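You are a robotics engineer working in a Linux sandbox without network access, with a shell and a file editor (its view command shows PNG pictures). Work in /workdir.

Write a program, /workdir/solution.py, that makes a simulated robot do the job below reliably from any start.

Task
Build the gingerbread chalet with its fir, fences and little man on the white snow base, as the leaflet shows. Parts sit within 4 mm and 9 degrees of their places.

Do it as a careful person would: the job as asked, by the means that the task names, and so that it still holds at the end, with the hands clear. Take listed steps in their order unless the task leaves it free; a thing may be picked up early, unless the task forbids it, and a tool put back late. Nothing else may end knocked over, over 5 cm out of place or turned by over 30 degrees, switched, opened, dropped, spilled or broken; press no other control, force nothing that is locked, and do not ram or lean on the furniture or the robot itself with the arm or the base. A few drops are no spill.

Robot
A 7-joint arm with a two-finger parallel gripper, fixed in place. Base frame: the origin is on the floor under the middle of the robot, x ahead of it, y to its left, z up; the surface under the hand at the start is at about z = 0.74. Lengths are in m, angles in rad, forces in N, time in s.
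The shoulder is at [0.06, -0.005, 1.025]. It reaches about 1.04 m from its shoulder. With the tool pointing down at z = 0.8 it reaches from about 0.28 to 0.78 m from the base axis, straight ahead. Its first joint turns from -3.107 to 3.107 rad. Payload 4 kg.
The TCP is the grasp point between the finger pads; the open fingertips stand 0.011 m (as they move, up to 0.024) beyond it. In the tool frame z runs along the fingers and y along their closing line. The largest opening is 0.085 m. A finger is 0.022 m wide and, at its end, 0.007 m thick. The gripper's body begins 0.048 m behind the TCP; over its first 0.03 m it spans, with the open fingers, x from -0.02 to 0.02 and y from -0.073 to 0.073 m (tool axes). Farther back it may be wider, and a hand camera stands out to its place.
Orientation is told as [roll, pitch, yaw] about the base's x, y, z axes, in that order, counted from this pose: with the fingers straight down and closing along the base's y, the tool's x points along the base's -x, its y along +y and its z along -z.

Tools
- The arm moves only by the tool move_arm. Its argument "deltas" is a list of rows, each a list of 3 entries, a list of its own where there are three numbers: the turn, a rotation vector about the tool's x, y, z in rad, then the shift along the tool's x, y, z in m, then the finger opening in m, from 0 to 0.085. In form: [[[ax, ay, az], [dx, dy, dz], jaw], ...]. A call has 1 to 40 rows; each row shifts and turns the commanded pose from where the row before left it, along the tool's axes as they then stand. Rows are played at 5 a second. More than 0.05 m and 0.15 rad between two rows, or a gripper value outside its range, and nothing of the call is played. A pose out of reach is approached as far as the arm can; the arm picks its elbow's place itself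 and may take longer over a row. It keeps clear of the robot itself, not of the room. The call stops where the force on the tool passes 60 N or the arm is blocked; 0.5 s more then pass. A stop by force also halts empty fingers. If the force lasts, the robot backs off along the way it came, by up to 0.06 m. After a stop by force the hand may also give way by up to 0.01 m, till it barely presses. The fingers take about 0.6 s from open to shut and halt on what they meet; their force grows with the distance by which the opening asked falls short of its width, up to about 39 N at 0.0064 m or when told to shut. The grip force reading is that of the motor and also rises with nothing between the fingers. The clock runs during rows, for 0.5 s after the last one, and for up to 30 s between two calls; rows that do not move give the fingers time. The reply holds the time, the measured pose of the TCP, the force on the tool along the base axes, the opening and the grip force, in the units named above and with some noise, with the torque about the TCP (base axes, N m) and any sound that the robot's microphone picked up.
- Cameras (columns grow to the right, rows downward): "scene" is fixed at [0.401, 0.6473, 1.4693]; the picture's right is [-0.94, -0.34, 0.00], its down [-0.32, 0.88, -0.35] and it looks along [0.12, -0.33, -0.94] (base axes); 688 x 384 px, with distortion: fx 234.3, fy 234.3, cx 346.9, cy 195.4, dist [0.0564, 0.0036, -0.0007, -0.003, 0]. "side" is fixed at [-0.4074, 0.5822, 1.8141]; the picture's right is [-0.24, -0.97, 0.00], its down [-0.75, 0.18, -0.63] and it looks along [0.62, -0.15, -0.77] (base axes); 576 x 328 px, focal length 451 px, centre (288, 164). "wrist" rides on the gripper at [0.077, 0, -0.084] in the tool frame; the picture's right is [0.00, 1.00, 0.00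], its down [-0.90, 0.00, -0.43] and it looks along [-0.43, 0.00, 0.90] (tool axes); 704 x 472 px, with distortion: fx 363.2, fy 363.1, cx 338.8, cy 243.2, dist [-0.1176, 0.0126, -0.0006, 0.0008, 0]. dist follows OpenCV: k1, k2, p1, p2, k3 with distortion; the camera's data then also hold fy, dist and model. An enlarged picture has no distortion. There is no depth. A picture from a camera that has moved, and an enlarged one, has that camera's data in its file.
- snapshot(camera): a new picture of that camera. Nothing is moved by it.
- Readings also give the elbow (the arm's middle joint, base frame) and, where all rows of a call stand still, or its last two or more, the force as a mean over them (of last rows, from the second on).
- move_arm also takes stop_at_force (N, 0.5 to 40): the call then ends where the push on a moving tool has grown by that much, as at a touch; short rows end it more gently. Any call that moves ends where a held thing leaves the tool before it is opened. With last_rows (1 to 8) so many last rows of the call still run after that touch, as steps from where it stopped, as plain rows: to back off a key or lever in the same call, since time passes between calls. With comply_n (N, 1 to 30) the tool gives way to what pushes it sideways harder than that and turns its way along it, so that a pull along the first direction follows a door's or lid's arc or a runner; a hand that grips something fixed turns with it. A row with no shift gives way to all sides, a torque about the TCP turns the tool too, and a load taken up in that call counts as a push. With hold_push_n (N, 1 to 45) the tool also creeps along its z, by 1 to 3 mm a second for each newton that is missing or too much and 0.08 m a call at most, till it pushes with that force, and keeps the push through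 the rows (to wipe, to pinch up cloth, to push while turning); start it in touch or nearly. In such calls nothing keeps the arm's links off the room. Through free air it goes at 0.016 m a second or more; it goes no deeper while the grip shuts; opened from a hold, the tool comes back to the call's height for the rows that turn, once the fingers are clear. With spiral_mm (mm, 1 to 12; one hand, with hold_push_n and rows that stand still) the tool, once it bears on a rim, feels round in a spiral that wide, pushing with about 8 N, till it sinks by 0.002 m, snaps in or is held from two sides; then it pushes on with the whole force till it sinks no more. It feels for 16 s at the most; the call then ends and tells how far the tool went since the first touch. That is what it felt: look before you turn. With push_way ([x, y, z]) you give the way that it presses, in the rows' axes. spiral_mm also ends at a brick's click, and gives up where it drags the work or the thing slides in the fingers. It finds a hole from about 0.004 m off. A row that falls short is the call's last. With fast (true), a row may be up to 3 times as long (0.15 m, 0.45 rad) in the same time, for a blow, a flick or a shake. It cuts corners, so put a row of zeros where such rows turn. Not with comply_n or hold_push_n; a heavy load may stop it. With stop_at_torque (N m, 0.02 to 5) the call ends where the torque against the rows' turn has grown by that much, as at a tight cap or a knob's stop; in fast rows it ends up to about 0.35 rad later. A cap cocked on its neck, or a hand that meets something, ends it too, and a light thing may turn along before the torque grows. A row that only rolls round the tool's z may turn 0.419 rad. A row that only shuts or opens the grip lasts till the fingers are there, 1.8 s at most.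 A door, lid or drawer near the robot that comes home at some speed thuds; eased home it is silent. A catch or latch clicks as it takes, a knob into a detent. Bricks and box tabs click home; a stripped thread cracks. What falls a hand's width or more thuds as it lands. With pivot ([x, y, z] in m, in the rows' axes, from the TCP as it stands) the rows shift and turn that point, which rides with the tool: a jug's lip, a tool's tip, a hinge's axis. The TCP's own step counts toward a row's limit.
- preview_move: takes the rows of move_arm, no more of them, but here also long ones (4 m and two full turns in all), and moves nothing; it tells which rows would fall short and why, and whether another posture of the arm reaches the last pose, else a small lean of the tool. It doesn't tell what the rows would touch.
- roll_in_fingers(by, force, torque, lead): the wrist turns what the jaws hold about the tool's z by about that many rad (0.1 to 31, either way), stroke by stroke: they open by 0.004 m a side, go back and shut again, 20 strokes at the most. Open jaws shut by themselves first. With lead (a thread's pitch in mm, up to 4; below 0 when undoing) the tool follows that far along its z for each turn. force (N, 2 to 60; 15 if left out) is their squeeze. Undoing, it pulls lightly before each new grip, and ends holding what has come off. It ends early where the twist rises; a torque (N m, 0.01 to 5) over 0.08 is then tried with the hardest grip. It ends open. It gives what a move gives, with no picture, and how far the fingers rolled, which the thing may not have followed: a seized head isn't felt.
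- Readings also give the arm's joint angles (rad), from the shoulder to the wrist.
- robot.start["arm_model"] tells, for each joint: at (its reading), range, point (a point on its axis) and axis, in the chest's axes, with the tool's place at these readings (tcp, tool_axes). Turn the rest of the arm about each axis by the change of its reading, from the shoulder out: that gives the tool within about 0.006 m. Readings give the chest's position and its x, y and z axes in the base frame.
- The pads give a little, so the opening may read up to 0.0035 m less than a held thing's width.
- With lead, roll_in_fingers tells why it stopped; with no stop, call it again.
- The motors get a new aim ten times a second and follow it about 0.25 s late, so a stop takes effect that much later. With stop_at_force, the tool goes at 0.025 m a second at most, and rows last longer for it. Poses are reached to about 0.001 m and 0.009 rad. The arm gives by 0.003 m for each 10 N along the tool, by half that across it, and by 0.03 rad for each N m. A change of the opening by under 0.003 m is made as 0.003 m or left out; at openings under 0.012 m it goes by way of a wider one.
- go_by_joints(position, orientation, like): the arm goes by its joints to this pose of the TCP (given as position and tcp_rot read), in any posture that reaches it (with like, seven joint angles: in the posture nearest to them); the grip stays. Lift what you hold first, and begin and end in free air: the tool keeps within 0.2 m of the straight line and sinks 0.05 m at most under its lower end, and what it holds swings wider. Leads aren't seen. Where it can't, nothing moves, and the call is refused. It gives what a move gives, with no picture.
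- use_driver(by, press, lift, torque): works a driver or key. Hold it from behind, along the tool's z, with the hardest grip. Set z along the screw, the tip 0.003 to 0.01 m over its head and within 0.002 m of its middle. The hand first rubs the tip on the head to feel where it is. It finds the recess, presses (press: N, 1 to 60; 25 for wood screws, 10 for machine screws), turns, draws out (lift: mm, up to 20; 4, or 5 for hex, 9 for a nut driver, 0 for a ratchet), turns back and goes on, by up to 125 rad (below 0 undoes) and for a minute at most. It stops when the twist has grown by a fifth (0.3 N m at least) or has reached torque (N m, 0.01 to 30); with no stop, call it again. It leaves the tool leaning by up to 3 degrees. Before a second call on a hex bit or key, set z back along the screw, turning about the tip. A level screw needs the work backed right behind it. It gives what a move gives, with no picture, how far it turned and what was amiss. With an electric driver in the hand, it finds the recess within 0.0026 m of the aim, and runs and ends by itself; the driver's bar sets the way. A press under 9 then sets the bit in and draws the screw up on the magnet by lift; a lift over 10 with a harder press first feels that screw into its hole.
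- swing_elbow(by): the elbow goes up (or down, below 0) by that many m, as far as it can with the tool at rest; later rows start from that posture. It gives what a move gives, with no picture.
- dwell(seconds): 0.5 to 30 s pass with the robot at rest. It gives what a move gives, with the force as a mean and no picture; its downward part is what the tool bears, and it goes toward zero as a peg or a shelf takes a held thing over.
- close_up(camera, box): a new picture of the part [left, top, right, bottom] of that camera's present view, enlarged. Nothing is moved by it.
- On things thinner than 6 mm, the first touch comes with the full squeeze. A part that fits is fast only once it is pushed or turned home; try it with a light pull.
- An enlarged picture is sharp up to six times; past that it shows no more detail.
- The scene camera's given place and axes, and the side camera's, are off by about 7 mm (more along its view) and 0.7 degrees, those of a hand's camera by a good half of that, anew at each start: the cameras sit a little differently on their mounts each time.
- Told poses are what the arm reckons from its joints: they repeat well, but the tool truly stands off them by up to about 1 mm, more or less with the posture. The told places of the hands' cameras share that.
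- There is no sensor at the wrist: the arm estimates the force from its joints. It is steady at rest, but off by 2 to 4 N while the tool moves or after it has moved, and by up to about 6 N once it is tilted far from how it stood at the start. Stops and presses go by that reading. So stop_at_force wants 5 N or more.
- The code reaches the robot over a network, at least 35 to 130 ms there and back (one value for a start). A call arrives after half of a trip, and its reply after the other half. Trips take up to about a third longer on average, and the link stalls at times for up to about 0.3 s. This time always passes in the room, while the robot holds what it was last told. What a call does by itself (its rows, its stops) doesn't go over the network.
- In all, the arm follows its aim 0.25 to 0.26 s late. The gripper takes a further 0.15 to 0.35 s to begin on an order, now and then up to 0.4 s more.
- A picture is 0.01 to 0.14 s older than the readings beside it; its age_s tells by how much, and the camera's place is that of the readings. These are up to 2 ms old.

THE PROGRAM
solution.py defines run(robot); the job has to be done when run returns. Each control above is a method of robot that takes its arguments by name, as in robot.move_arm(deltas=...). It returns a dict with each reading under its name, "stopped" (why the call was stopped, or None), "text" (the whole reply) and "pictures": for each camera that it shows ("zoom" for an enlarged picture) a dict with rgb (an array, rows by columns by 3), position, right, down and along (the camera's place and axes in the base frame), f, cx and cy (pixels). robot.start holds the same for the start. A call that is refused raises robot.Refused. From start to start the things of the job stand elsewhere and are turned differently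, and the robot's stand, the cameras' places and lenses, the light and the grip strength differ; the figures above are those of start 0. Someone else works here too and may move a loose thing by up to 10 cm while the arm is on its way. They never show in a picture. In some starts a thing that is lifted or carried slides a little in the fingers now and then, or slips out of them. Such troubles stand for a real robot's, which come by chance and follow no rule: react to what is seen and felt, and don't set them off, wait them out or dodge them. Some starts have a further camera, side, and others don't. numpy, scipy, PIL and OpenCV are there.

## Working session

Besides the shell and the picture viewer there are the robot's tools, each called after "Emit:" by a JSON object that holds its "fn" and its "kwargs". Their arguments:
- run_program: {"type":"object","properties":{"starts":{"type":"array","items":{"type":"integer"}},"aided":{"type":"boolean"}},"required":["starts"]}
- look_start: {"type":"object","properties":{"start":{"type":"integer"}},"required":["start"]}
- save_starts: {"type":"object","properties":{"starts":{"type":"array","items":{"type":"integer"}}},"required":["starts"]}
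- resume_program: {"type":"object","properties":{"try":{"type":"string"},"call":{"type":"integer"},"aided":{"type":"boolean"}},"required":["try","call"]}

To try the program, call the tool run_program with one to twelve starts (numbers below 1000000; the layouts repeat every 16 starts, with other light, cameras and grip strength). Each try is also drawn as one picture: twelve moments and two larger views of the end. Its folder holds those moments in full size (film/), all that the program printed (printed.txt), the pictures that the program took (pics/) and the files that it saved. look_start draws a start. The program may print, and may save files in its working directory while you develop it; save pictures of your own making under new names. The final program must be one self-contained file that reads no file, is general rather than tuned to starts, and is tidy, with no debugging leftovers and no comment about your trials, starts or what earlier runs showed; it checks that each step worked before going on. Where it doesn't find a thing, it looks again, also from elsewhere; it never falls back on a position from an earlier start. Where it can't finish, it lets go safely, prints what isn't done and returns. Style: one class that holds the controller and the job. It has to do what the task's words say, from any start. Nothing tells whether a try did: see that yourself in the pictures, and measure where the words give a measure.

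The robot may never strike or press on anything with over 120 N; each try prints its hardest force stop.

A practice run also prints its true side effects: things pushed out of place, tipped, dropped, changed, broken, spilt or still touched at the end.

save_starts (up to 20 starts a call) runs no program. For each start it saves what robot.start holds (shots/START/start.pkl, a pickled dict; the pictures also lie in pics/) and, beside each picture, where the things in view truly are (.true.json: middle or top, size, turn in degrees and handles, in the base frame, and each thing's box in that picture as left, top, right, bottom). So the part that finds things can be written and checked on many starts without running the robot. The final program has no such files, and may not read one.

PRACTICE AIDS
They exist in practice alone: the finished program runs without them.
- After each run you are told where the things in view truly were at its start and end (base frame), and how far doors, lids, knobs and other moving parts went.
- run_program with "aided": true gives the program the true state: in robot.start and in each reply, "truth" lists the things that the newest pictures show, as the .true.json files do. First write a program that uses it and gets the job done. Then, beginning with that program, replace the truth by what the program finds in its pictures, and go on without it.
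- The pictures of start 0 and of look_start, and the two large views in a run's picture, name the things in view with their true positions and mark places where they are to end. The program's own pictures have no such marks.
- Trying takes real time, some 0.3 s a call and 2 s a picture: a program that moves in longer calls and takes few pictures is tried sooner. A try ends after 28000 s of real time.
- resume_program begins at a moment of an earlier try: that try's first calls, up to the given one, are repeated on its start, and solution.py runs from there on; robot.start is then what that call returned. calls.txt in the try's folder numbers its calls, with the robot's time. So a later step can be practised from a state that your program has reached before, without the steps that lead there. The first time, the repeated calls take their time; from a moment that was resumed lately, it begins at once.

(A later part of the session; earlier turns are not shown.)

```bash
cd /workdir; cat src/b_cls.py
```

```text
# ----------------------------------------------------------------------------------- the job

class ChaletBuilder:
    """Looks, plans and moves: takes the parts from their stands and builds the chalet."""

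    def __init__(self, robot):
        self.robot = robot
        self.read(robot.start)
        self.aim, self.jaw = self.tool, min(self.gap, WIDEST)
        self.wrist = self.view_of(robot.start["pictures"]["wrist"])
        self.mount = inverse(self.tool) @ self.wrist.pose
        model, chest = robot.start["arm_model"], 1000 * np.array(robot.start["chest position"])
        self.arm = Record(rest=np.array(model["at"]), limits=np.array(model["range"]),
                          points=1000 * np.array(model["point"]) + chest, axes=unit(np.array(model["axis"])),
                          tool=frame(*model["tool_axes"], at=1000 * np.array(model["tcp"]) + chest))
        self.table = solid(TABLE, np.eye(4), "marble")
        self.board = self.base = self.held = None
        self.adrift, self.balance = True, np.ones(3)
        self.rails, self.parts = [], []
        self.random = np.random.default_rng(0)

    # ------------------------------------------------------------------------------ the arm

    def read(self, reply):
        turn = Rotation.from_euler("xyz", reply["tcp_rot"]).as_matrix() @ TOOL_DOWN
        self.tool = frame(*turn.T, at=1000 * np.array(reply["position"]))
        self.gap, self.squeeze = 1000 * reply["finger_gap"], reply["finger_force"]
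        self.joints = np.array(reply["joint angles"])
        self.force = np.array(reply["ft_force"])
        self.stopped = reply.get("stopped")

    def chain(self, joints):
        """The tool's pose and each joint's point and axis at these joint angles."""
        arm, total, points, axes = self.arm, np.eye(4), [], []
        for point, axis, angle in zip(arm.points, arm.axes, joints - arm.rest):
            points.append(carry(total, point))
            axes.append(total[:3, :3] @ axis)
            step = pose(turn=axis * angle)
            step[:3, 3] = point - step[:3, :3] @ point
            total = total @ step
        return total @ arm.tool, np.array(points), np.array(axes)

    def posture(self, tool):
        """Joint angles, elbow up, that reach this pose with some room to spare, or None."""
        wrist = tool[:3, 3] - 310 * tool[:3, 2] - self.arm.points[1]
        if np.linalg.norm(wrist) > 733:
            return None
        bearing, heading = np.arctan2(wrist[1], wrist[0]), np.arctan2(-tool[0, 1], tool[1, 1])
        joints = np.array([bearing, 0.6, 0, 1.3, 0, 1.2, (heading - bearing) % (2 * np.pi) - np.pi])
        free = [0, 1, 3, 4, 5, 6]
        for _ in range(30):
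            now, points, axes = self.chain(joints)
            error = np.r_[tool[:3, 3] - now[:3, 3], 300 * now[:3, :3] @ difference(now, tool)[3:]]
            if np.linalg.norm(error) < 0.3:
                joints[6] = (joints[6] + np.pi) % (2 * np.pi) - np.pi
                room = np.minimum(joints - self.arm.limits[:, 0], self.arm.limits[:, 1] - joints)
                return joints if room.min() > 0.08 and joints[5] > 0.15 else None
            slope = np.r_[np.cross(axes, now[:3, 3] - points).T, 300 * axes.T][:, free]
            step = slope.T @ np.linalg.solve(slope @ slope.T + 10 * np.eye(6), error)
            joints[free] += step * min(1, 0.5 / abs(step).max())
        return None

    def follow(self, path, jaw=None, step=35.0, rest=0, **options):
        """Moves through the poses in straight lines. Tells whether it got to the end without a stop."""
        self.jaw = self.jaw if jaw is None else min(jaw, WIDEST)
        rows = []
        for target in path:
            start, whole = self.aim, difference(self.aim, target)
            count = int(max(np.linalg.norm(whole[:3]) / step, np.linalg.norm(whole[3:]) / 0.13)) + 1
            for k in range(count):
                ahead = between(start, target, (k + 1) / count)
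                change, self.aim = difference(self.aim, ahead), ahead
                rows.append([change[3:].tolist(), (change[:3] / 1000).tolist(), self.jaw / 1000])
        rows += [[[0, 0, 0], [0, 0, 0], self.jaw / 1000]] * rest
        for first in range(0, len(rows), 40):
            self.read(self.robot.move_arm(deltas=rows[first:first + 40], **options))
            if self.stopped:
                break
        miss = difference(self.aim, self.tool)
        arrived = not self.stopped and np.linalg.norm(miss[:3]) < 4 and np.linalg.norm(miss[3:]) < 0.03
        if not arrived:
            self.aim, self.adrift = self.tool, True
        return arrived

    def set_jaw(self, jaw):
        self.follow([], jaw, rest=1)

    def settle(self, target, within):
        """Corrects the aim at a pose while the tool reads farther off it than allowed."""
        for _ in range(4):
            miss = self.tool[:3, 3] - target[:3, 3]
            if np.abs(miss).max() <= within:
                break
            self.aim = shifted(self.aim, 0.7 * miss)
            if not self.follow([target]):
                return False
        return True

    def load(self, tool, gap=None):
        """The bodies that move with the tool at this pose."""
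        bodies = hand(tool, self.gap if gap is None else gap)
        if self.held:
            bodies.append(solid(self.held.shape, tool @ inverse(self.held.grip)))
        return bodies

    def aloft(self, tool, height):
        """The pose over this one at which all of the load is above the height, drawn in till it is in reach."""
        lowest = min(carry(body.pose, body.shape.corners)[:, 2].min() for body in self.load(tool, 0))
        tool = shifted(tool, UP * max(0.0, height - lowest))
        inward = unit((self.arm.points[1] - tool[:3, 3]) * (1, 1, 0))
        for pull in range(0, 120, 10):
            joints = self.posture(shifted(tool, inward * pull))
            if joints is not None:
                return shifted(tool, inward * pull), joints
        return tool, None

    def travel(self, target, jaw=None):
        """Goes to a pose over the top of all things. Tells whether it got there."""
        things = self.obstacles()
        near = difference(self.aim, target)
        if np.linalg.norm(near[:3]) < 150 and np.linalg.norm(near[3:]) < 0.4 and not self.adrift:
            gaps = (self.gap, self.gap if jaw is None else jaw)
            if all(clearance(self.load(between(self.aim, target, share), gap), things) > 8
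                   for share in np.linspace(0.1, 1, 7) for gap in gaps):
                return self.follow([target], jaw)
        top = max([TABLE_HEIGHT + 120] + [carry(part.pose, part.shape.corners)[:, 2].max()
                                           for part in self.parts if part is not self.held])
        for extra in (25, 50, 80, 120, 170):
            (start, first), (end, last) = self.aloft(self.aim, top + extra), self.aloft(target, top + extra)
            if last is None:
                return False
            first = self.joints.copy() if first is None else first
            first[6] += 2 * np.pi * round((self.joints[6] - first[6]) / (2 * np.pi))
            count = int(np.abs(last - first).max() / 0.12) + 2
            arch = [self.chain(first + (last - first) * k / count)[0] for k in range(1, count)]
            if all(clearance(self.load(tool), things, 20) >= 15 for tool in arch[::2]):
                break
        if not self.follow([start], step=25):
            return False
        if self.adrift:
            self.straighten(start, first)
        if not self.follow(arch + [end], jaw):
            return False
        self.straighten(end, self.joints)
        return self.follow([target], step=25, stop_at_force=25)

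    def straighten(self, tool, joints):
        """Takes up a pose in the posture nearest to these joint angles; the aim is then known exactly again."""
        angles = Rotation.from_matrix(tool[:3, :3] @ TOOL_DOWN).as_euler("xyz")
        try:
            self.read(self.robot.go_by_joints(position=(tool[:3, 3] / 1000).tolist(), orientation=angles.tolist(),
                                              like=joints.tolist()))
        except self.robot.Refused:
            return
        self.aim, self.adrift = (self.tool, True) if self.stopped else (tool, False)

    def withdraw(self):
        """Takes the open hand well above everything."""
        self.follow([self.aloft(self.aim, TABLE_HEIGHT + 280)[0]], step=25)
        self.set_jaw(WIDEST)

    # ---------------------------------------------------------------------------- the scene

    def scene(self):
        """All bodies that a camera may see, as far as they are known."""
        bodies = [self.table] + [body for body in (self.board, self.base) if body] + self.rails
        if self.base:
            bodies.append(solid(SLOT_FLOOR, self.base.pose, "slot"))
        return bodies + [part for part in self.parts if not part.lost]

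    def obstacles(self, without=None):
        bodies = [body for body in self.scene() if body is not without and body is not self.held]
        return bodies + ([solid(LEAFLET_ROOM, self.board.pose @ SIDEWAYS)] if self.board else [])

    def relocate(self, body, where):
        """Gives a body a new pose; the parts built on the base go with it."""
        if body is self.base:
            motion = where @ inverse(body.pose)
            for part in self.parts:
                if part.place is not None:
                    part.pose = motion @ part.pose
        body.pose = where

    def lay_out(self):
        """Expects each part in its stand on the board."""
        self.rails, self.parts = [], []
        for kind, colour, stands, _ in STEPS:
            shape = SHAPES[kind]
            for x, y in stands:
                stand = self.board.pose @ pose((x, y, 0))
                if kind == "candy":
                    cradle = prism([rectangle(10, 24)], 0, 12, spacing=5)
                    self.rails += [solid(cradle, stand @ pose((side, 0, 0)), "rail") for side in (-35, 35)]
                    stand = stand @ pose((0, 0, 14.5), (0, 0, np.pi / 2))
                else:
                    foot = 2 * shape.corners[shape.corners[:, 1] < 1, 0].max()
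                    rail = prism([rectangle(min(foot, 104), 8)], 0, RAIL_HEIGHT, spacing=5)
                    self.rails += [solid(rail, stand @ pose((0, side * (shape.high[2] + 4.5), 0)), "rail")
                                   for side in (-1, 1)]
                self.parts.append(Record(kind=kind, shape=shape, colour=colour, stand=stand @ UPRIGHT,
                                         pose=stand @ UPRIGHT, grip=None, support=0, place=None, lost=False))

    # -------------------------------------------------------------------------------- seeing

    @staticmethod
    def view_of(picture, where=None):
        if where is None:
            where = frame(picture["right"], picture["down"], picture["along"], 1000 * np.array(picture["position"]))
            where[:3, :3] = Rotation.from_matrix(where[:3, :3]).as_matrix()
        rgb = np.asarray(picture["rgb"], np.float32)
        return Record(pose=where, focal=picture["f"], centre=np.array([picture["cx"], picture["cy"]]) - 0.5,
                      bend=picture.get("dist", (0, 0)), size=np.array(rgb.shape[1::-1]), hand=[],
                      light=cv2.GaussianBlur(rgb, (0, 0), 0.7) + 12)

    def look(self, points=None):
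        """A picture from the wrist camera, enlarged to these points."""
        self.wrist.pose = self.tool @ self.mount
        low, high = np.zeros(2), self.wrist.size - 1.0
        if points is not None:
            pixels = project(self.wrist, points)
            half = np.maximum(np.ptp(np.clip(pixels, low, high), axis=0) / 2 + 10, high / 10)
            middle = (np.clip(pixels, low, high).min(0) + np.clip(pixels, low, high).max(0)) / 2
            low, high = np.maximum(middle - half, low), np.minimum(middle + half, high)
        reply = self.robot.close_up(camera="wrist", box=[int(v) for v in (*low, *high)])
        view = self.view_of(reply["pictures"]["zoom"], self.wrist.pose)
        view.tool, view.hand = self.tool, hand(self.tool, self.gap, whole=False)
        return view

    def outline(self, body, view):
        """The points of a body's outline that a view shows, each with the step in colour to be expected there.

        Of a held part, which is seen edge on, the corners within the outline count as well.
        """
        shape, turn, eye, held = body.shape, body.pose[:3, :3], view.pose[:3, 3], body is self.held
        points = carry(body.pose, shape.points)
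        rays = unit(points - eye)
        side, cap = (normals @ turn.T for normals in shape.faces)
        border = np.where(shape.hole_rim, dot(cap, rays) < 0, dot(side, rays) * dot(cap, rays) < 0)
        corner = (shape.along[:, 2] > 0.5) & (dot(side, cap) < 0.8) & held
        crease = corner & (dot(side, rays) < 0)
        along = shape.along @ turn.T
        outward = np.cross(along, rays)
        index = np.flatnonzero((border | crease) & in_picture(view, project(view, points), 6)
                               & (np.linalg.norm(outward, axis=1) > 0.2))
        points, along, outward, side, cap, rim, border, corner = (
            each[index] for each in (points, along, unit(outward), side, cap, shape.hole_rim, border, corner))
        outward[dot(outward, side + cap * ~rim[:, None]) < 0] *= -1
        depth = np.linalg.norm(points - eye, axis=1)

        others = [other for other in self.scene() if other is not body]
        bodies = [body] + others + view.hand
        probes = unit(np.vstack([points + outward * by for by in (-0.8, 0.05, 1.0)]) - eye)
        which, far = (found.reshape(3, -1) for found in first_hits(bodies, eye, probes))
        behind = which[2]
        if held:  # it may stand higher in a slot than is thought, and show more
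            sunk = [solid(other.shape, shifted(other.pose, -4.5 * UP)) for other in others]
            which, far = (found.reshape(3, -1) for found in first_hits([body] + sunk + view.hand, eye, probes))
        colours = [body.colour if held and (body.colour, other.colour) in BLENDING else other.colour or body.colour
                   for other in bodies]
        tones = np.array([COLOURS[colour] for colour in colours]) + 12.0
        contrast = 2 * (tones[0] - tones[behind]) / (tones[0] + tones[behind])
        weights = contrast - 0.93 * contrast.mean(1, keepdims=True)
        if body.colour == "cream":  # it takes on the colour of its surroundings, so any edge may be its own
            weights *= 0
        elif body.colour == "candy":  # all that its red and white share is that they are no more green than blue
            weights = np.outer(contrast[:, 2] - contrast[:, 1], (0, -1, 1))
        keep = (which[0] == 0) & (far[1] > depth - 1) & (corner | contrast.any(1))
        keep &= (far[2] > depth - 1) | corner & (which[2] == 0)
        rounding = np.clip(dot(outward, side + cap) / (1 + dot(side, cap)) - 1, 0, 0.38)
        inset = shape.bevel * rounding * (border & ~rim) - (body.trim[index] if held else 0)
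        expected = dot(weights, contrast)[keep]
        return Record(index=index[keep], points=(points - outward * inset[:, None])[keep], along=along[keep],
                      outward=outward[keep], depth=depth[keep], weights=weights[keep], expected=expected,
                      trust=np.clip(expected / 0.4, 0.4, 1))

    def edges(self, body, view, reach):
        """A body's outline in a view, and how well the picture's edges beside each of its points suit it."""
        edges = self.outline(body, view)
        if not len(edges.points):
            return None
        blur = max(1.2 * np.median(edges.depth) / view.focal, reach / 14, 0.12)
        offsets, pitch = np.linspace(-reach - 3 * blur, reach + 3 * blur, 121, retstep=True)
        line = edges.points[:, None] + offsets[:, None] * edges.outward[:, None]
        light = sum(sample(view.light, project(view, line + by * edges.along[:, None])) for by in (-0.6, 0, 0.6))
        width = blur / pitch
        sides = np.clip(np.arange(121) + np.rint([[-2.5 * width], [2.5 * width]]).astype(int), 0, 120)
        level = gaussian_filter1d(light, width / 2, axis=1)[:, sides].mean(1)
        change = -2.9 * width * gaussian_filter1d(light, width, axis=1, order=1) / level
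        plain = np.linalg.norm(change - 0.6 * change.mean(2, keepdims=True), axis=2) / 0.17
        expected = np.maximum(edges.expected, 0.03)[:, None]
        edges.strength = strength = np.where(expected > 0.03, dot(change, edges.weights[:, None]) / expected, plain)
        before, after = np.roll(strength, 1, 1), np.roll(strength, -1, 1)
        peaks = (strength > 0.25) & (strength >= before) & (strength > after)
        bend = np.where(peaks, 2 * strength - before - after, 1.0)
        edges.offsets = offsets + peaks * (after - before) / (2 * bend) * pitch
        edges.peaks = peaks * np.minimum(strength / 0.6, 1)
        edges.pitch, edges.blur = np.full((len(line), 1), pitch), np.full((len(line), 1), blur)
        return edges

    @staticmethod
    def nearest_edges(edges, expected, slack):
        """For each point of an outline, the offset and the merit of the edge that suits an expected offset best."""
        merit = edges.peaks * np.exp(-0.5 * ((edges.offsets - expected) / slack) ** 2)
        best = np.arange(len(merit)), merit.argmax(1)
        return edges.offsets[best], merit[best]

    def filled(self, body, views):
        """How much of where the views should show a body has its colour, and not that of what lies behind it."""
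        shape, votes = body.shape, []
        inside = self.random.uniform(shape.low, shape.high, (400, 3))
        points = carry(body.pose, inside[covers(shape, inside)])
        for view in views:
            others = [other for other in self.scene() if other is not body]
            eye, pixels = view.pose[:3, 3], project(view, points)
            rays, tints = unit(points - eye), tint([COLOURS[other.colour] for other in others + [body]])
            tints *= (0, 1, 0) if body.colour == "candy" else 1
            behind = tints[first_hits(others, eye, rays)[0]]
            seen = tint(sample(view.light, pixels[None])[0] * self.balance - 12)
            keep = (first_hits([body] + others + view.hand, eye, rays)[0] == 0) & in_picture(view, pixels)
            keep &= np.linalg.norm(behind - tints[-1], axis=1) > 0.25
            votes += list(dot(seen - (behind + tints[-1]) / 2, tints[-1] - behind)[keep] > 0)
        return np.mean(votes) if len(votes) > 25 else 1.0

    def fit(self, body, views, spread, reach, pivot=(0, 0, 0)):
        """Moves a body till its outline lies on the views' edges; gives the share of the outline that does.

        The spread tells how far off it may be along and about its own axes, the reach how far its edges may be.
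        """
        spread, expected, support = np.maximum(spread, 1e-5), body.pose @ pose(pivot), 0.0
        for stage, span in enumerate([reach] + [span for span in (4.0, 2.0, 1.2) if span < reach]):
            found = [edges for edges in (self.edges(body, view, span) for view in views) if edges]
            if sum(len(edges.points) for edges in found) < 8:
                return 0.0
            edges = Record(**{name: np.concatenate([vars(e)[name] for e in found]) for name in vars(found[0])})
            axes = body.pose @ pose(pivot)
            outward, arms = edges.outward @ axes[:3, :3], carry(inverse(axes), edges.points)
            slope, telling = (np.c_[way, np.cross(arms, way)] for way in (outward, outward * (abs(outward) > 0.3)))
            trusted = telling.T * edges.trust
            leverage = dot(trusted.T @ np.linalg.inv(trusted @ telling + np.diag(0.3 / spread ** 2)), telling)
            say = np.clip(leverage, 1e-4, 0.15)
            drift, step = difference(expected, axes), np.zeros(6)
            if stage == 0:
                step = spread * self.best_guess(edges.strength, slope * spread / edges.pitch, say)
            for slack in np.geomspace(span / 4, max(span / 10, 0.15), 6):
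                slack = np.maximum(slack, 0.7 * edges.blur)
                offsets, merit = self.nearest_edges(edges, (slope @ step)[:, None], slack)
                weighted = trusted * merit / (2 * slack[:, 0]) ** 2
                step = np.linalg.solve(weighted @ slope + np.diag(spread ** -2.0),
                                       weighted @ offsets - drift / spread ** 2)
            self.relocate(body, axes @ pose(step[:3], step[3:]) @ inverse(pose(pivot)))
            close = abs(edges.offsets - (slope @ step)[:, None]) < np.maximum(0.45, 1.2 * edges.blur)
            support = np.average((close * edges.peaks).any(1), weights=say)
        return support

    def best_guess(self, strength, slope, say):
        """Tries motions at random and gives the one that puts the outline's points on the strongest edges."""
        merit, best = gaussian_filter1d(np.clip(strength, 0, 0.8), 2.0, axis=1), np.zeros(6)
        for kept in (0.0, 0.4, 0.6, 0.7):
            guesses = self.random.normal(size=(1500, 6)) * self.random.uniform(0.2, 1.4, (1500, 1))
            guesses = np.vstack([best, np.where(self.random.random(guesses.shape) < kept, best, guesses)])
            columns = np.clip(np.rint(60 + guesses @ slope.T).astype(int), 0, 120)
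            best = guesses[np.argmax(merit[np.arange(len(slope)), columns] @ say / say.sum()
                                     - 0.007 * dot(guesses, guesses))]
        return best

    @staticmethod
    def from_above(view, image, height, corner, size, cell):
        """An image of a view as a map of the level plane at this height, and where the map is in the view."""
        x, y = np.meshgrid(corner[0] + cell * np.arange(size[0]), corner[1] + cell * np.arange(size[1]))
        points = np.dstack([x, y, np.full(x.shape, height)])
        pixels = project(view, points)
        return sample(image, pixels), in_picture(view, pixels) & (carry(inverse(view.pose), points)[..., 2] > 50)

    @staticmethod
    def match(chart, corner, cell, layers, headings):
        """The best place and heading on a map for a pattern of weighted outlines: (merit, x, y, heading)."""
        radius = int(max(np.hypot(*np.vstack(loops).T).max() for loops, _ in layers) / cell) + 2
        best = (-np.inf,)
        for heading in headings:
            pattern = np.zeros((2 * radius + 1,) * 2, np.float32)
            for loops, weight in layers:
                mask = np.zeros(pattern.shape, np.uint8)
                turned = [np.array(loop) @ pose(turn=(0, 0, heading))[:2, :2].T for loop in loops]
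                cv2.fillPoly(mask, [np.int32(16 * (loop / cell + radius)) for loop in turned], 255, cv2.LINE_AA, 4)
                pattern += weight * (mask / mask.sum(dtype=np.float32))
            merit = cv2.filter2D(np.float32(chart), -1, pattern, borderType=cv2.BORDER_CONSTANT)
            _, top, _, (column, row) = cv2.minMaxLoc(merit)
            best = max(best, (top, corner[0] + cell * column, corner[1] + cell * row, heading))
        return best

    def spot_base(self, view):
        """Where a view shows the base's pattern of dark slots in white: (merit, pose)."""
        corner, cell, height = (100, -700), 4.0, TABLE_HEIGHT + BOARD_THICKNESS + BASE_THICKNESS
        red, seen = self.from_above(view, np.log(view.light[..., 0]), height, corner, (225, 375), cell)
        around = cv2.morphologyEx(red, cv2.MORPH_CLOSE, np.ones((7, 7), np.uint8))
        chart = np.clip(around - red, 0, 1) * seen
        merit, x, y, heading = self.match(chart, corner, cell, ((BASE.loops[1:], 1), (BASE.loops, -2)),
                                          np.radians(np.arange(0, 360, 4)))
        return merit, pose((x, y, height), (0, 0, heading))

    def spot_board(self, views):
        """Where the views show the tan board round the base, its back away from the robot."""
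        corner, cell, total, count = self.base.pose[:2, 3] - 600, 4.0, 0, 1e-6
        height = self.base.pose[2, 3] - BASE_THICKNESS
        for view in views:
            tan = np.log(view.light[..., 0] / view.light[..., 2])
            white = np.median(sample(tan, project(view, carry(self.base.pose, SLOT_FLOOR.points))[None]))
            chart, seen = self.from_above(view, np.clip((tan - white) / 0.15 - 1.5, -1, 1), height,
                                          corner, (300, 300), cell)
            total, count = total + chart * seen, count + seen
        rims = [rectangle(780 + grow, 300 + grow) for grow in (-60, 0, 50)]
        _, x, y, heading = self.match(total / count, corner, cell, ((rims[:2], 1), (rims[1:], -1)),
                                      np.radians(np.arange(0, 180, 1.0)))
        if np.dot((x, y), (-np.sin(heading), np.cos(heading))) < 0:
            heading += np.pi
        return pose((x, y, height), (0, 0, heading))

    def vantage(self, point, distance, heading=0.0, lean=0.0):
        """A free tool pose from which the camera looks at a point, or None.

        The heading counts from the camera's being on the hand's far side, the lean from looking straight down.
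        """
        bearing = np.arctan2(point[1], point[0])
        for turn, further in product((0, 0.4, -0.4, 0.8, -0.8, 1.3, -1.3), (0, 50)):
            camera = pose(point, (0, 0, bearing + heading + turn + np.pi / 2)) @ pose(turn=(np.pi + lean, 0, 0))
            tool = camera @ pose((0, 0, -distance - further), (0, 0, np.pi)) @ inverse(self.mount)
            if self.posture(tool) is not None and clearance(self.load(tool, WIDEST), self.obstacles(), 20) >= 20:
                return tool
        return None

    def look_at(self, point, distance, heading=0.0, lean=0.0, points=None):
        """Goes to where the camera sees a point and takes a picture; None where it can't get there."""
        tool = self.vantage(point, distance, heading, lean)
        if tool is None or not self.travel(tool, None if self.held else WIDEST):
            return None
        return self.look(points)

    def survey(self):
        """Finds the base and the board, and how the wrist camera sits on its mount."""
        views = [self.view_of(picture) for picture in self.robot.start["pictures"].values()]
        self.withdraw()
        for _, where in sorted((self.spot_base(view) for view in views), key=lambda found: -found[0]):
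            self.base = solid(BASE, where, "snow")
            view = self.look_at(where[:3, 3], 420)
            if view:
                merit, self.base.pose = self.spot_base(view)
                if self.fit(self.base, [view], (5, 5, 4, 0.004, 0.004, 0.04), 14) > 0.5:
                    break
        else:
            return False
        snow = project(view, carry(self.base.pose, SLOT_FLOOR.points))
        self.balance = (np.array(COLOURS["snow"]) + 12) / np.median(sample(view.light, snow[None])[0], axis=0)
        self.board = solid(BOARD, self.spot_board([view] + views[:1]), "board")
        self.lay_out()
        self.calibrate()
        self.board.pose[2, 3] = self.base.pose[2, 3] - BASE_THICKNESS
        views = [self.look_at(carry(self.board.pose, (x, -10, 0)), 340) for x in (250, -250)]
        if self.fit(self.board, [view for view in views if view], (8, 8, 0.3, 0, 0, 0.02), 25) < 0.4:
            return False
        self.lay_out()
        return True

    def calibrate(self):
        """Sees the base from several sides and finds the camera's mount that makes the views agree."""
        sights = []
        for heading, lean in ((-1.5, -0.1), (-1.5, 0.55), (0, 0.55), (0, -0.1), (1.5, -0.1), (1.5, 0.55)):
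            view = self.look_at(self.base.pose[:3, 3], 235, heading, lean, carry(self.base.pose, BASE.corners))
            if view and self.fit(self.base, [view], (5, 5, 4, 0.01, 0.01, 0.015), 16) > 0.5:
                sights.append((view.tool, inverse(view.pose) @ self.base.pose))
        mount, base = self.mount, self.base.pose
        heading = np.arctan2(base[1, 0], base[0, 0])

        def poses(x):
            return mount @ pose(x[:3], x[3:6] / 200), pose(base[:3, 3] + x[6:9], (0, 0, heading + x[9] / 200))

        def misses(x):
            trial, where = poses(x)
            return np.concatenate([difference(where, tool @ trial @ seen) * (1, 1, 1, 150, 150, 150)
                                   for tool, seen in sights] + [x[:3] / 12, x[3:6] / 5, x[6:] / 100])

        self.mount, self.base.pose = poses(least_squares(misses, np.zeros(10), loss="soft_l1", f_scale=0.6).x)
```

```bash
cd /workdir; cat src/c_job.py
```

```text
    def outline_of(self, body, grow=8.0):
        """Points that frame a body in a picture."""
        corners = carry(body.pose, body.shape.corners)
        return np.vstack([corners + grow * np.array(way) for way in product((-1, 1), repeat=3)])

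    def outlooks(self, part):
        """Up to three tool poses from which the camera sees a part, each adding the most to those before it."""
        middle, found, chosen = carry(part.pose, part.shape.middle), [], []
        for heading in np.linspace(-2.4, 2.4, 9):
            tool = self.vantage(middle, 190, heading, 0.7)
            if tool is not None:
                view = Record(**{**vars(self.wrist), "pose": tool @ self.mount, "hand": hand(tool, WIDEST, False)})
                seen = self.outline(part, view)
                slope = np.c_[seen.outward, np.cross(seen.points - middle, seen.outward) / 30]
                found.append((tool, slope.T * seen.trust ** 2 @ slope / 3))
        known, last = np.eye(6), self.tool
        while found and len(chosen) < 3:
            best = np.argmax([np.linalg.slogdet(known + gain)[1] - 0.3 * np.linalg.norm(difference(last, tool)[3:])
                              for tool, gain in found])
            last, gain = found.pop(best)
            known = known + gain
            chosen.append(last)
        return chosen

    def find_at(self, part, where):
        """Looks whether a part is at or near a pose, from one side and in doubt from more."""
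        part.pose, views = where, []
        for tool in self.outlooks(part):
            if not self.travel(tool, WIDEST):
                continue
            views.append(self.look(self.outline_of(solid(part.shape, where), 15)))
            tried = []
            for shift, turn in ((1.5, 0.025), (6, 0.15))[:len(views)]:
                part.pose, spread = where, np.r_[[shift] * 3, turn, turn, turn * (part.kind != "candy")]
                support = self.fit(part, views, spread, 3.5 * shift, part.shape.middle)
                tried.append((support - 0.02 * shift - max(0.0, 0.55 - self.filled(part, views)), part.pose))
            support, part.pose = max(tried, key=lambda each: each[0])
            if support > 0.7 - 0.08 * len(views) and (len(views) > 1 or self.apart(part, where) < 0.5):
                return True
            if support < 0.1 * len(views):
                break
        part.pose = where
        return False

    @staticmethod
    def apart(part, where):
        """How far a part is from a pose, as a share of what is allowed."""
        middle = pose(part.shape.middle)
        miss = difference(where @ middle, part.pose @ middle)
        if part.kind == "candy":
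            miss[3:] = np.cross(where[:3, 2], part.pose[:3, 2])
        return max(np.linalg.norm(miss[:3]) / 4, np.linalg.norm(miss[3:]) / np.radians(9))

    def locate(self, part, guesses):
        """Finds a part, trying the likely poses first. Tells whether it did."""
        part.lost = not any(self.find_at(part, where) for where in guesses)
        return not part.lost

    # ------------------------------------------------------------------------------ planning

    @staticmethod
    def grips(kind):
        """The ways to hold a part, each with a cost, the tool's pose in the part's axes and the width held."""
        thickness = 2 * SHAPES[kind].high[2]
        tilts = np.radians(np.arange(-60, 61, 10))
        x_axis, y_axis, z_axis = np.eye(3)
        holds = []
        if kind == "candy":
            holds = [(abs(tilt) + 0.1 * k, x_axis, (0, 0, 0), tilt, depth - pad_corner(tilt), 2 * CANDY_RADIUS)
                     for tilt in tilts for k, depth in enumerate((3.5, 2.2))]
        for cost, spot, depths in FACE_GRIPS.get(kind, ()):
            holds += [(cost + 0.1 * k + abs(tilt), z_axis, (*spot, 0), tilt, depth, thickness)
                      for tilt in tilts for k, depth in enumerate(depths)]
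        for cost, spot, width, depths in EDGE_GRIPS.get(kind, ()):
            holds += [(cost + 0.1 * k + abs(tilt), x_axis, (0, *spot), tilt, depth, width)
                      for tilt in tilts for k, depth in enumerate(depths)]
        if kind == "roof":
            holds += [(0.5 + 0.2 * k + 0.3 * abs(tilt), y_axis, (-3 * np.sin(tilt), 39, pad_corner(tilt) - depth),
                       tilt, 0, ROOF_WIDTH) for tilt in tilts for k, depth in enumerate((8, 3.3, 2.2))]
        for (cost, closing, spot, tilt, depth, width), side in product(holds, (-1, 1)):
            way = pose(turn=closing * tilt)[:3, :3] @ -(z_axis if closing is y_axis else y_axis)
            tool = frame(np.cross(side * closing, way), side * closing, way, spot + (depth - fingertip(width)) * way)
            askew = tool[2 if closing is y_axis else 1, 0] * (-0.3 if closing is y_axis else 1.5)
            yield Record(cost=cost + max(0.0, askew), tool=tool, width=width)

    def goals(self, part, place):
        """The spots at which a part is in this place on the base."""
        stance = inverse(UPRIGHT) if part.kind == "roof" else np.eye(4)
        return [spot_at(self.base.pose @ each @ inverse(stance), stance, GATES[part.kind], place=each,
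                        drop=3.5 * (part.kind == "candy"))
                for each in ([place, place @ ABOUT_FACE] if part.kind in TWO_FACED else [place])]

    def stopovers(self, part):
        """The spots at which a part can be set down in an empty stand, to be gripped anew."""
        stances, gates = [np.eye(4)], [gate(RAIL_HEIGHT, (0, 0, part.shape.high[2]), lean=0.26, room=2.2)]
        if part.kind == "roof":
            stances += [pose((side * 39, 58, 0), (0, 0, side * np.pi / 2)) for side in (-1, 1)]
        owners = [other for other in self.parts if other is part or other.place is not None
                  and (part.kind, other.kind) in (("roof", "roof"), ("roof", "wall"))]
        return [spot_at(owner.stand @ facing, stance, gates * (part.kind != "candy"), 0.4 * (owner.kind != part.kind))
                for owner, facing, stance in product(owners, (np.eye(4), ABOUT_FACE), stances)]

    def origin(self, part, place):
        """The spot at which a part is now."""
        spot = min(self.stopovers(part) + self.goals(part, place),
                   key=lambda spot: self.apart(part, spot.seat @ spot.stance))
        if self.apart(part, spot.seat @ spot.stance) > 7:
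            spot = spot_at(pose(part.pose[:3, 3]) @ UPRIGHT)
        return spot_at(spot.seat, inverse(spot.seat) @ part.pose, spot.gates)

    @staticmethod
    def entry(spot):
        """The distance from a spot within which a part must keep to its way."""
        return max([0.0] + [each.height for each in spot.gates])

    def effort(self, part, spot, grip, things):
        """How awkward a grip is on a part at a spot (a cost), or None where it is out of reach or has no room."""
        way, entry = spot.seat[:3, 1], self.entry(spot)
        where = shifted(spot.seat @ spot.stance, way * spot.drop)
        lifted = [shifted(where @ grip.tool, way * by) for by in (entry / 2, entry + HOVER)]
        backed = [where @ grip.tool @ pose((0, 0, -by)) for by in (0, 20, BACK_OFF)]
        postures, steepness = [], -backed[0][2, 2]
        if steepness < 0.4:
            return None
        for end in (backed[0], lifted[-1], backed[-1]):
            postures.append(self.posture(end))
            if postures[-1] is None:
                return None
        opened = min(WIDEST, grip.width + (TAKING_ROOM if spot.place is None else LEAVING_ROOM))
        room, itself = 4.5, [solid(part.shape, where)]
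        for poses, gap, bodies in ((backed, opened, things + itself), ([backed[0]] + lifted, grip.width, things)):
            for end in poses:
                room = clearance(hand(end, gap), bodies, room)
                if room < 1.5:
                    return None
        strain = max(max(0.0, 0.5 - q[3]) + max(0.0, q[5] - 1.8) + max(0.0, abs(q[6]) - 2.6) for q in postures)
        eye = (lifted[-1] @ self.mount)[:3, 3]
        sight = carry(where, part.shape.points[::20]) + way * (entry + 2) - eye
        hidden = (first_hits(things, eye, unit(sight))[1] < np.linalg.norm(sight, axis=1) - 3).mean()
        return (0.1 * (4.5 - room) + 0.3 * strain + 0.005 * abs(postures[0][6]) + 2 * hidden
                + 2 * max(0.0, 0.65 - steepness) + spot.risk)

    def plan(self, part, place):
        """The first leg of the easiest way to bring a part to its place, if need be by way of stands; or None."""
        things, grips = self.obstacles(part), sorted(self.grips(part.kind), key=lambda grip: grip.cost)
        spots = [self.origin(part, place)] + self.goals(part, place)
        onward = dict.fromkeys(range(1, len(spots)), 0.0)
        stops = range(len(spots), len(spots) + len(self.stopovers(part)))
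        spots += self.stopovers(part)
        effort = lru_cache(None)(lambda spot, k: self.effort(part, spots[spot], grips[k], things))

        def leg(known, other):
            best = (np.inf, 0)
            for k, grip in enumerate(grips):
                if grip.cost < best[0] and effort(known, k) is not None and effort(other, k) is not None:
                    best = min(best, (grip.cost + effort(known, k) + effort(other, k), k))
            return best

        for _ in range(3):
            cost, k, spot = min((first + rest, k, spot) for spot, rest in onward.items() for first, k in [leg(0, spot)])
            if cost < np.inf:
                return Record(cost=cost, grip=grips[k].tool, width=grips[k].width, origin=spots[0], goal=spots[spot])
            onward = {stop: min(2 + rest + leg(spot, stop)[0] for spot, rest in onward.items()) for stop in stops}
            onward = {stop: rest for stop, rest in onward.items() if rest < np.inf}
            if not onward:
                break
        return None

    def best_order(self, parts, places):
        """The order of a step's places in which its parts are the easiest to put in."""
        def cost(order):
            poses, total = [part.pose for part in parts], 0.0
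            for part, place in zip(parts, order):
                plan = self.plan(part, place)
                total += plan.cost if plan else 100.0
                part.pose, part.place = self.base.pose @ place, place
            for part, where in zip(parts, poses):
                part.pose, part.place = where, None
            return total

        return min((places, places[::-1]), key=cost) if len(places) > 1 else places

    # ------------------------------------------------------------------------------ handling

    def grasp(self, part, width):
        """Shuts the fingers on a part, again and again, till they hold it lightly. Tells whether they do.

        The parts break or dent under a full grip, and the force that one closing gives scatters.
        """
        squeeze = 0.75 if part.kind.endswith("fir") else 1.6 if width == ROOF_WIDTH else 0.8
        for attempt in range(45):
            enough = max(1.7, (2.1 if 12 < width < ROOF_WIDTH else 2.7) - 0.1 * max(0, attempt - 28))
            self.set_jaw(width - squeeze)
            if enough - 0.5 < self.squeeze < 9 and enough < self.grip_force() < 9:
                return abs(self.gap - width) < 3
            self.set_jaw(width + 5)
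        return False

    def grip_force(self):
        """The grip force as a mean of some readings."""
        readings = []
        for _ in range(3):
            self.set_jaw(self.jaw)
            readings.append(self.squeeze)
        return np.mean(readings)

    def holds(self):
        return self.held is not None and (self.squeeze > 1.5 and not self.stopped or self.grip_force() > 0.7)

    def pick(self, part, plan, sure):
        """Takes a part with the planned grip and lifts it clear. Tells whether the hand holds it."""
        back = pose((0, 0, -BACK_OFF))
        if not self.travel(part.pose @ plan.grip @ back, plan.width + TAKING_ROOM):
            return False
        spread = (2, 0.3, 2, 0.02, 0.02, 0) if part.kind != "candy" else (2, 0.5, 3, 0, 0.02, 0)
        spread = abs(plan.origin.stance[:3, :3].T) @ np.reshape(spread, (2, 3)).T
        views = [self.look(self.outline_of(part))]
        support = self.fit(part, views, spread.T.ravel() * (0.4 if sure else 1), 7)
        if (support < 0.5 or self.filled(part, views) < 0.5) and not sure:
            return False
        take = part.pose @ plan.grip
        if not (self.follow([take @ back]) and self.follow([take], step=10, stop_at_force=10)
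                and self.settle(take, 0.8) and self.grasp(part, plan.width)):
            self.let_go(plan.width)
            return False
        miss = difference(take, self.tool) * (1, 0, 1, 0, 1, 0)
        self.held, part.grip, part.support, part.place = part, plan.grip @ pose(miss[:3], miss[3:]), 0.8, None
        pressed = (part.shape.points - part.shape.middle) @ plan.grip[:3, 1] * (part.shape.faces[0] @ plan.grip[:3, 1])
        part.trim = -0.023 * pressed * (plan.width == ROOF_WIDTH)  # a roof gives across its width
        self.pull_out(part, plan.origin)
        return self.holds()

    def pull_out(self, part, spot):
        """Takes the held part clear of a spot, the way that it goes in."""
        height = carry(inverse(spot.seat), (self.aim @ inverse(part.grip) @ inverse(spot.stance))[:3, 3])[1]
        self.follow([shifted(self.aim, spot.seat[:3, 1] * max(0.0, self.entry(spot) + HOVER - height))], step=6)

    def let_go(self, width):
        """Opens the fingers and draws them back."""
        self.set_jaw(width + LEAVING_ROOM)
        self.held = None
        self.follow([self.aim @ pose((0, 0, -BACK_OFF))], step=12)

    def watch(self, part, points=None):
        """Looks how the held part sits in the fingers. Gives the view and how the part has moved, in its own axes."""
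        before, outline = part.grip, self.outline_of(solid(part.shape, self.tool @ inverse(part.grip)), 5)
        view = self.look(outline if points is None else np.vstack([outline, points]))
        part.pose, tried = self.tool @ inverse(before), []
        closing = np.round(abs(before[:3, 1]))
        loose = np.r_[(0.4 + 0.6 * abs(part.pose[2, :3])) * (1 - closing), closing / 50]
        self.fit(part, [view], np.r_[0.4 * closing, 0.006 * (1 - closing)], 2.5, before[:3, 3])
        centred = part.pose
        for sliding in (1.5, 5):
            part.pose = centred
            support = self.fit(part, [view], sliding * loose, 2 + 2.4 * sliding, before[:3, 3])
            tried.append((support - 0.06 * sliding, support, part.pose))
            if support > part.support - 0.15:
                break
        _, part.support, part.pose = max(tried, key=lambda each: each[0])
        part.grip = inverse(part.pose) @ self.tool
        edges = self.edges(part, view, 1.2)
        if edges:  # the next view is compared with this one, so that flaws of the outline don't pass for a slide
            offsets, merit = self.nearest_edges(edges, 0.0, 0.5)
            part.trim[edges.index] = np.clip(part.trim[edges.index] + offsets * (merit > 0.1), -1, 1)
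        return view, before @ inverse(part.grip)

    def study(self, part, goal, reach):
        """Looks at the held part and the base in one picture, so that their errors cancel."""
        view, _ = self.watch(part, self.outline_of(solid(part.shape, goal.seat @ goal.stance), 25))
        if goal.place is not None:
            self.fit(self.base, [view], (1.5, 1.5, 0.3, 0.001, 0.001, 0.01), reach)
            goal.seat = self.base.pose @ goal.place @ inverse(goal.stance)

    @staticmethod
    def holding(part, goal, where):
        """The tool's pose that has the held part at this pose in the axes of its seat."""
        return goal.seat @ where @ goal.stance @ part.grip

    def threading(self, part, goal, tight, aside):
        """The tool's poses that take the held part up to a gate and through it, leaning as far as there is room."""
        things = self.obstacles(part)
        end = np.sign((goal.stance @ part.grip @ self.mount)[0, 3])
        for share, face in product((1.0, 0.7, 0.4, 0.0), tight.faces):
            corner = tight.corner * (end, 1, face)
            towards = tight.room * np.array([end * tight.wall * (tight.tilt > 0), 0, face * (share * tight.lean > 0)])

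            def dipped(depth, along, across, tilt, lean):
                at = corner + aside + (0, tight.height - depth, tight.beside) + towards * (along, 0, across)
                turn = pose(turn=(face * lean * share * tight.lean, 0, 0)) @ pose(turn=(0, 0, -end * tilt * tight.tilt))
                return self.holding(part, goal, pose(at) @ turn @ pose(-corner))

            lowest = dipped(2, 0, 0, 1, 1)
            if self.posture(lowest) is not None and clearance(hand(lowest, self.gap), things) > 2.5:
                break
        stages = [(-3, 0, 0, 0, 0), (-3, -1, -1, 1, 1), (1.4, -1, -1, 1, 1)]
        if tight.tilt:
            stages += [(1.4, 0.7, -1, 1, 1), (1.6, 0.5, -1, 0, 1)]
        if share * tight.lean:
            stages += [(1.6, 0.25, 0.5, 0, 1), (3.0, 0.15, 0.35, 0, 0)]
        stages = np.array(stages + [(3.5, 0, 0, 0, 0)])
        legs = []
        for before, after in zip(stages, stages[1:]):
            count = int(abs(after - before) @ (0.4, 0, 0, 20 * tight.tilt, 20 * tight.lean)) + 1
            legs.append([dipped(*stage) for stage in np.linspace(before, after, count + 1)[1:]])
        return [dipped(*stages[0])] + legs[0], [tool for leg in legs[1:] for tool in leg + leg[-1:]]

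    def went_in(self, part, goal, path):
        """Follows a path into a spot. Tells whether the part went along and was not pushed back in the fingers."""
        if not self.follow(path, step=3, stop_at_force=10) or not self.holds():
            return False
        corners = part.shape.corners
        return abs((carry(self.watch(part)[1], corners) - corners) @ goal.stance[1, :3]).max() < 1.5

    def thread(self, part, goal, tight):
        """Takes the held part through a gate; where it doesn't go through, it tries anew a little aside."""
        for attempt in range(5):
            aside = self.random.normal(size=3) * (1, 0, 1) * min(0.3 * attempt, 0.7)
            approach, passage = self.threading(part, goal, tight, aside)
            if (self.follow(approach, step=8, stop_at_force=12) and self.settle(approach[-1], 0.5)
                    and self.went_in(part, goal, passage)):
                return True
            self.follow([shifted(self.aim, 6 * goal.seat[:3, 1])], step=3)
            if not self.holds():
                break
            self.study(part, goal, 2)
        return False

    def put(self, part, goal):
        """Takes the held part to a spot and down into its seat. Tells whether it is there, still held."""
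        entry = self.entry(goal)
        if not self.travel(self.holding(part, goal, pose((0, entry + HOVER, 0)))) or not self.holds():
            return False
        self.study(part, goal, 6)
        self.follow([self.holding(part, goal, pose((0, entry + goal.drop + 5, 0)))], step=8)
        self.study(part, goal, 2)
        if all(self.thread(part, goal, tight) for tight in goal.gates):
            if self.went_in(part, goal, [self.holding(part, goal, pose((0, goal.drop + 0.5, 0)))]) or goal.place is None:
                return self.holds()
        self.pull_out(part, goal)
        return False

    def bring(self, part, place):
        """Brings a part to its place, starting anew after each mishap. Tells whether it is there."""
        for attempt in range(8):
            plan = self.plan(part, place)
            if plan is None:
                return False
            guesses = [part.pose]
            self.pick(part, plan, sure=attempt > 0)
            for goal in (plan.goal, plan.goal, plan.origin):
                if self.holds() and self.put(part, goal):
                    leans = (0, 0.35, -0.35) if goal.risk else (0,)
                    guesses = [goal.seat @ pose(turn=(lean, 0, 0)) @ goal.stance for lean in leans] + guesses
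                    break
            if self.held:
                self.let_go(plan.width)
            if not self.locate(part, guesses):
                return False
            for goal in self.goals(part, place):
                if self.apart(part, goal.seat @ goal.stance) < 0.8:
                    part.place = goal.place
                    return True
        return False

    def build(self):
        if not self.survey():
            print("Not done: the snow base and its board were not found.")
            return
        for kind, _, _, places in STEPS:
            parts = [part for part in self.parts if part.kind == kind]
            for part, place in zip(parts, self.best_order(parts, places)):
                if not self.bring(part, place):
                    print("Not done:", part.kind)
        self.withdraw()


def run(robot):
    ChaletBuilder(robot).build()
```

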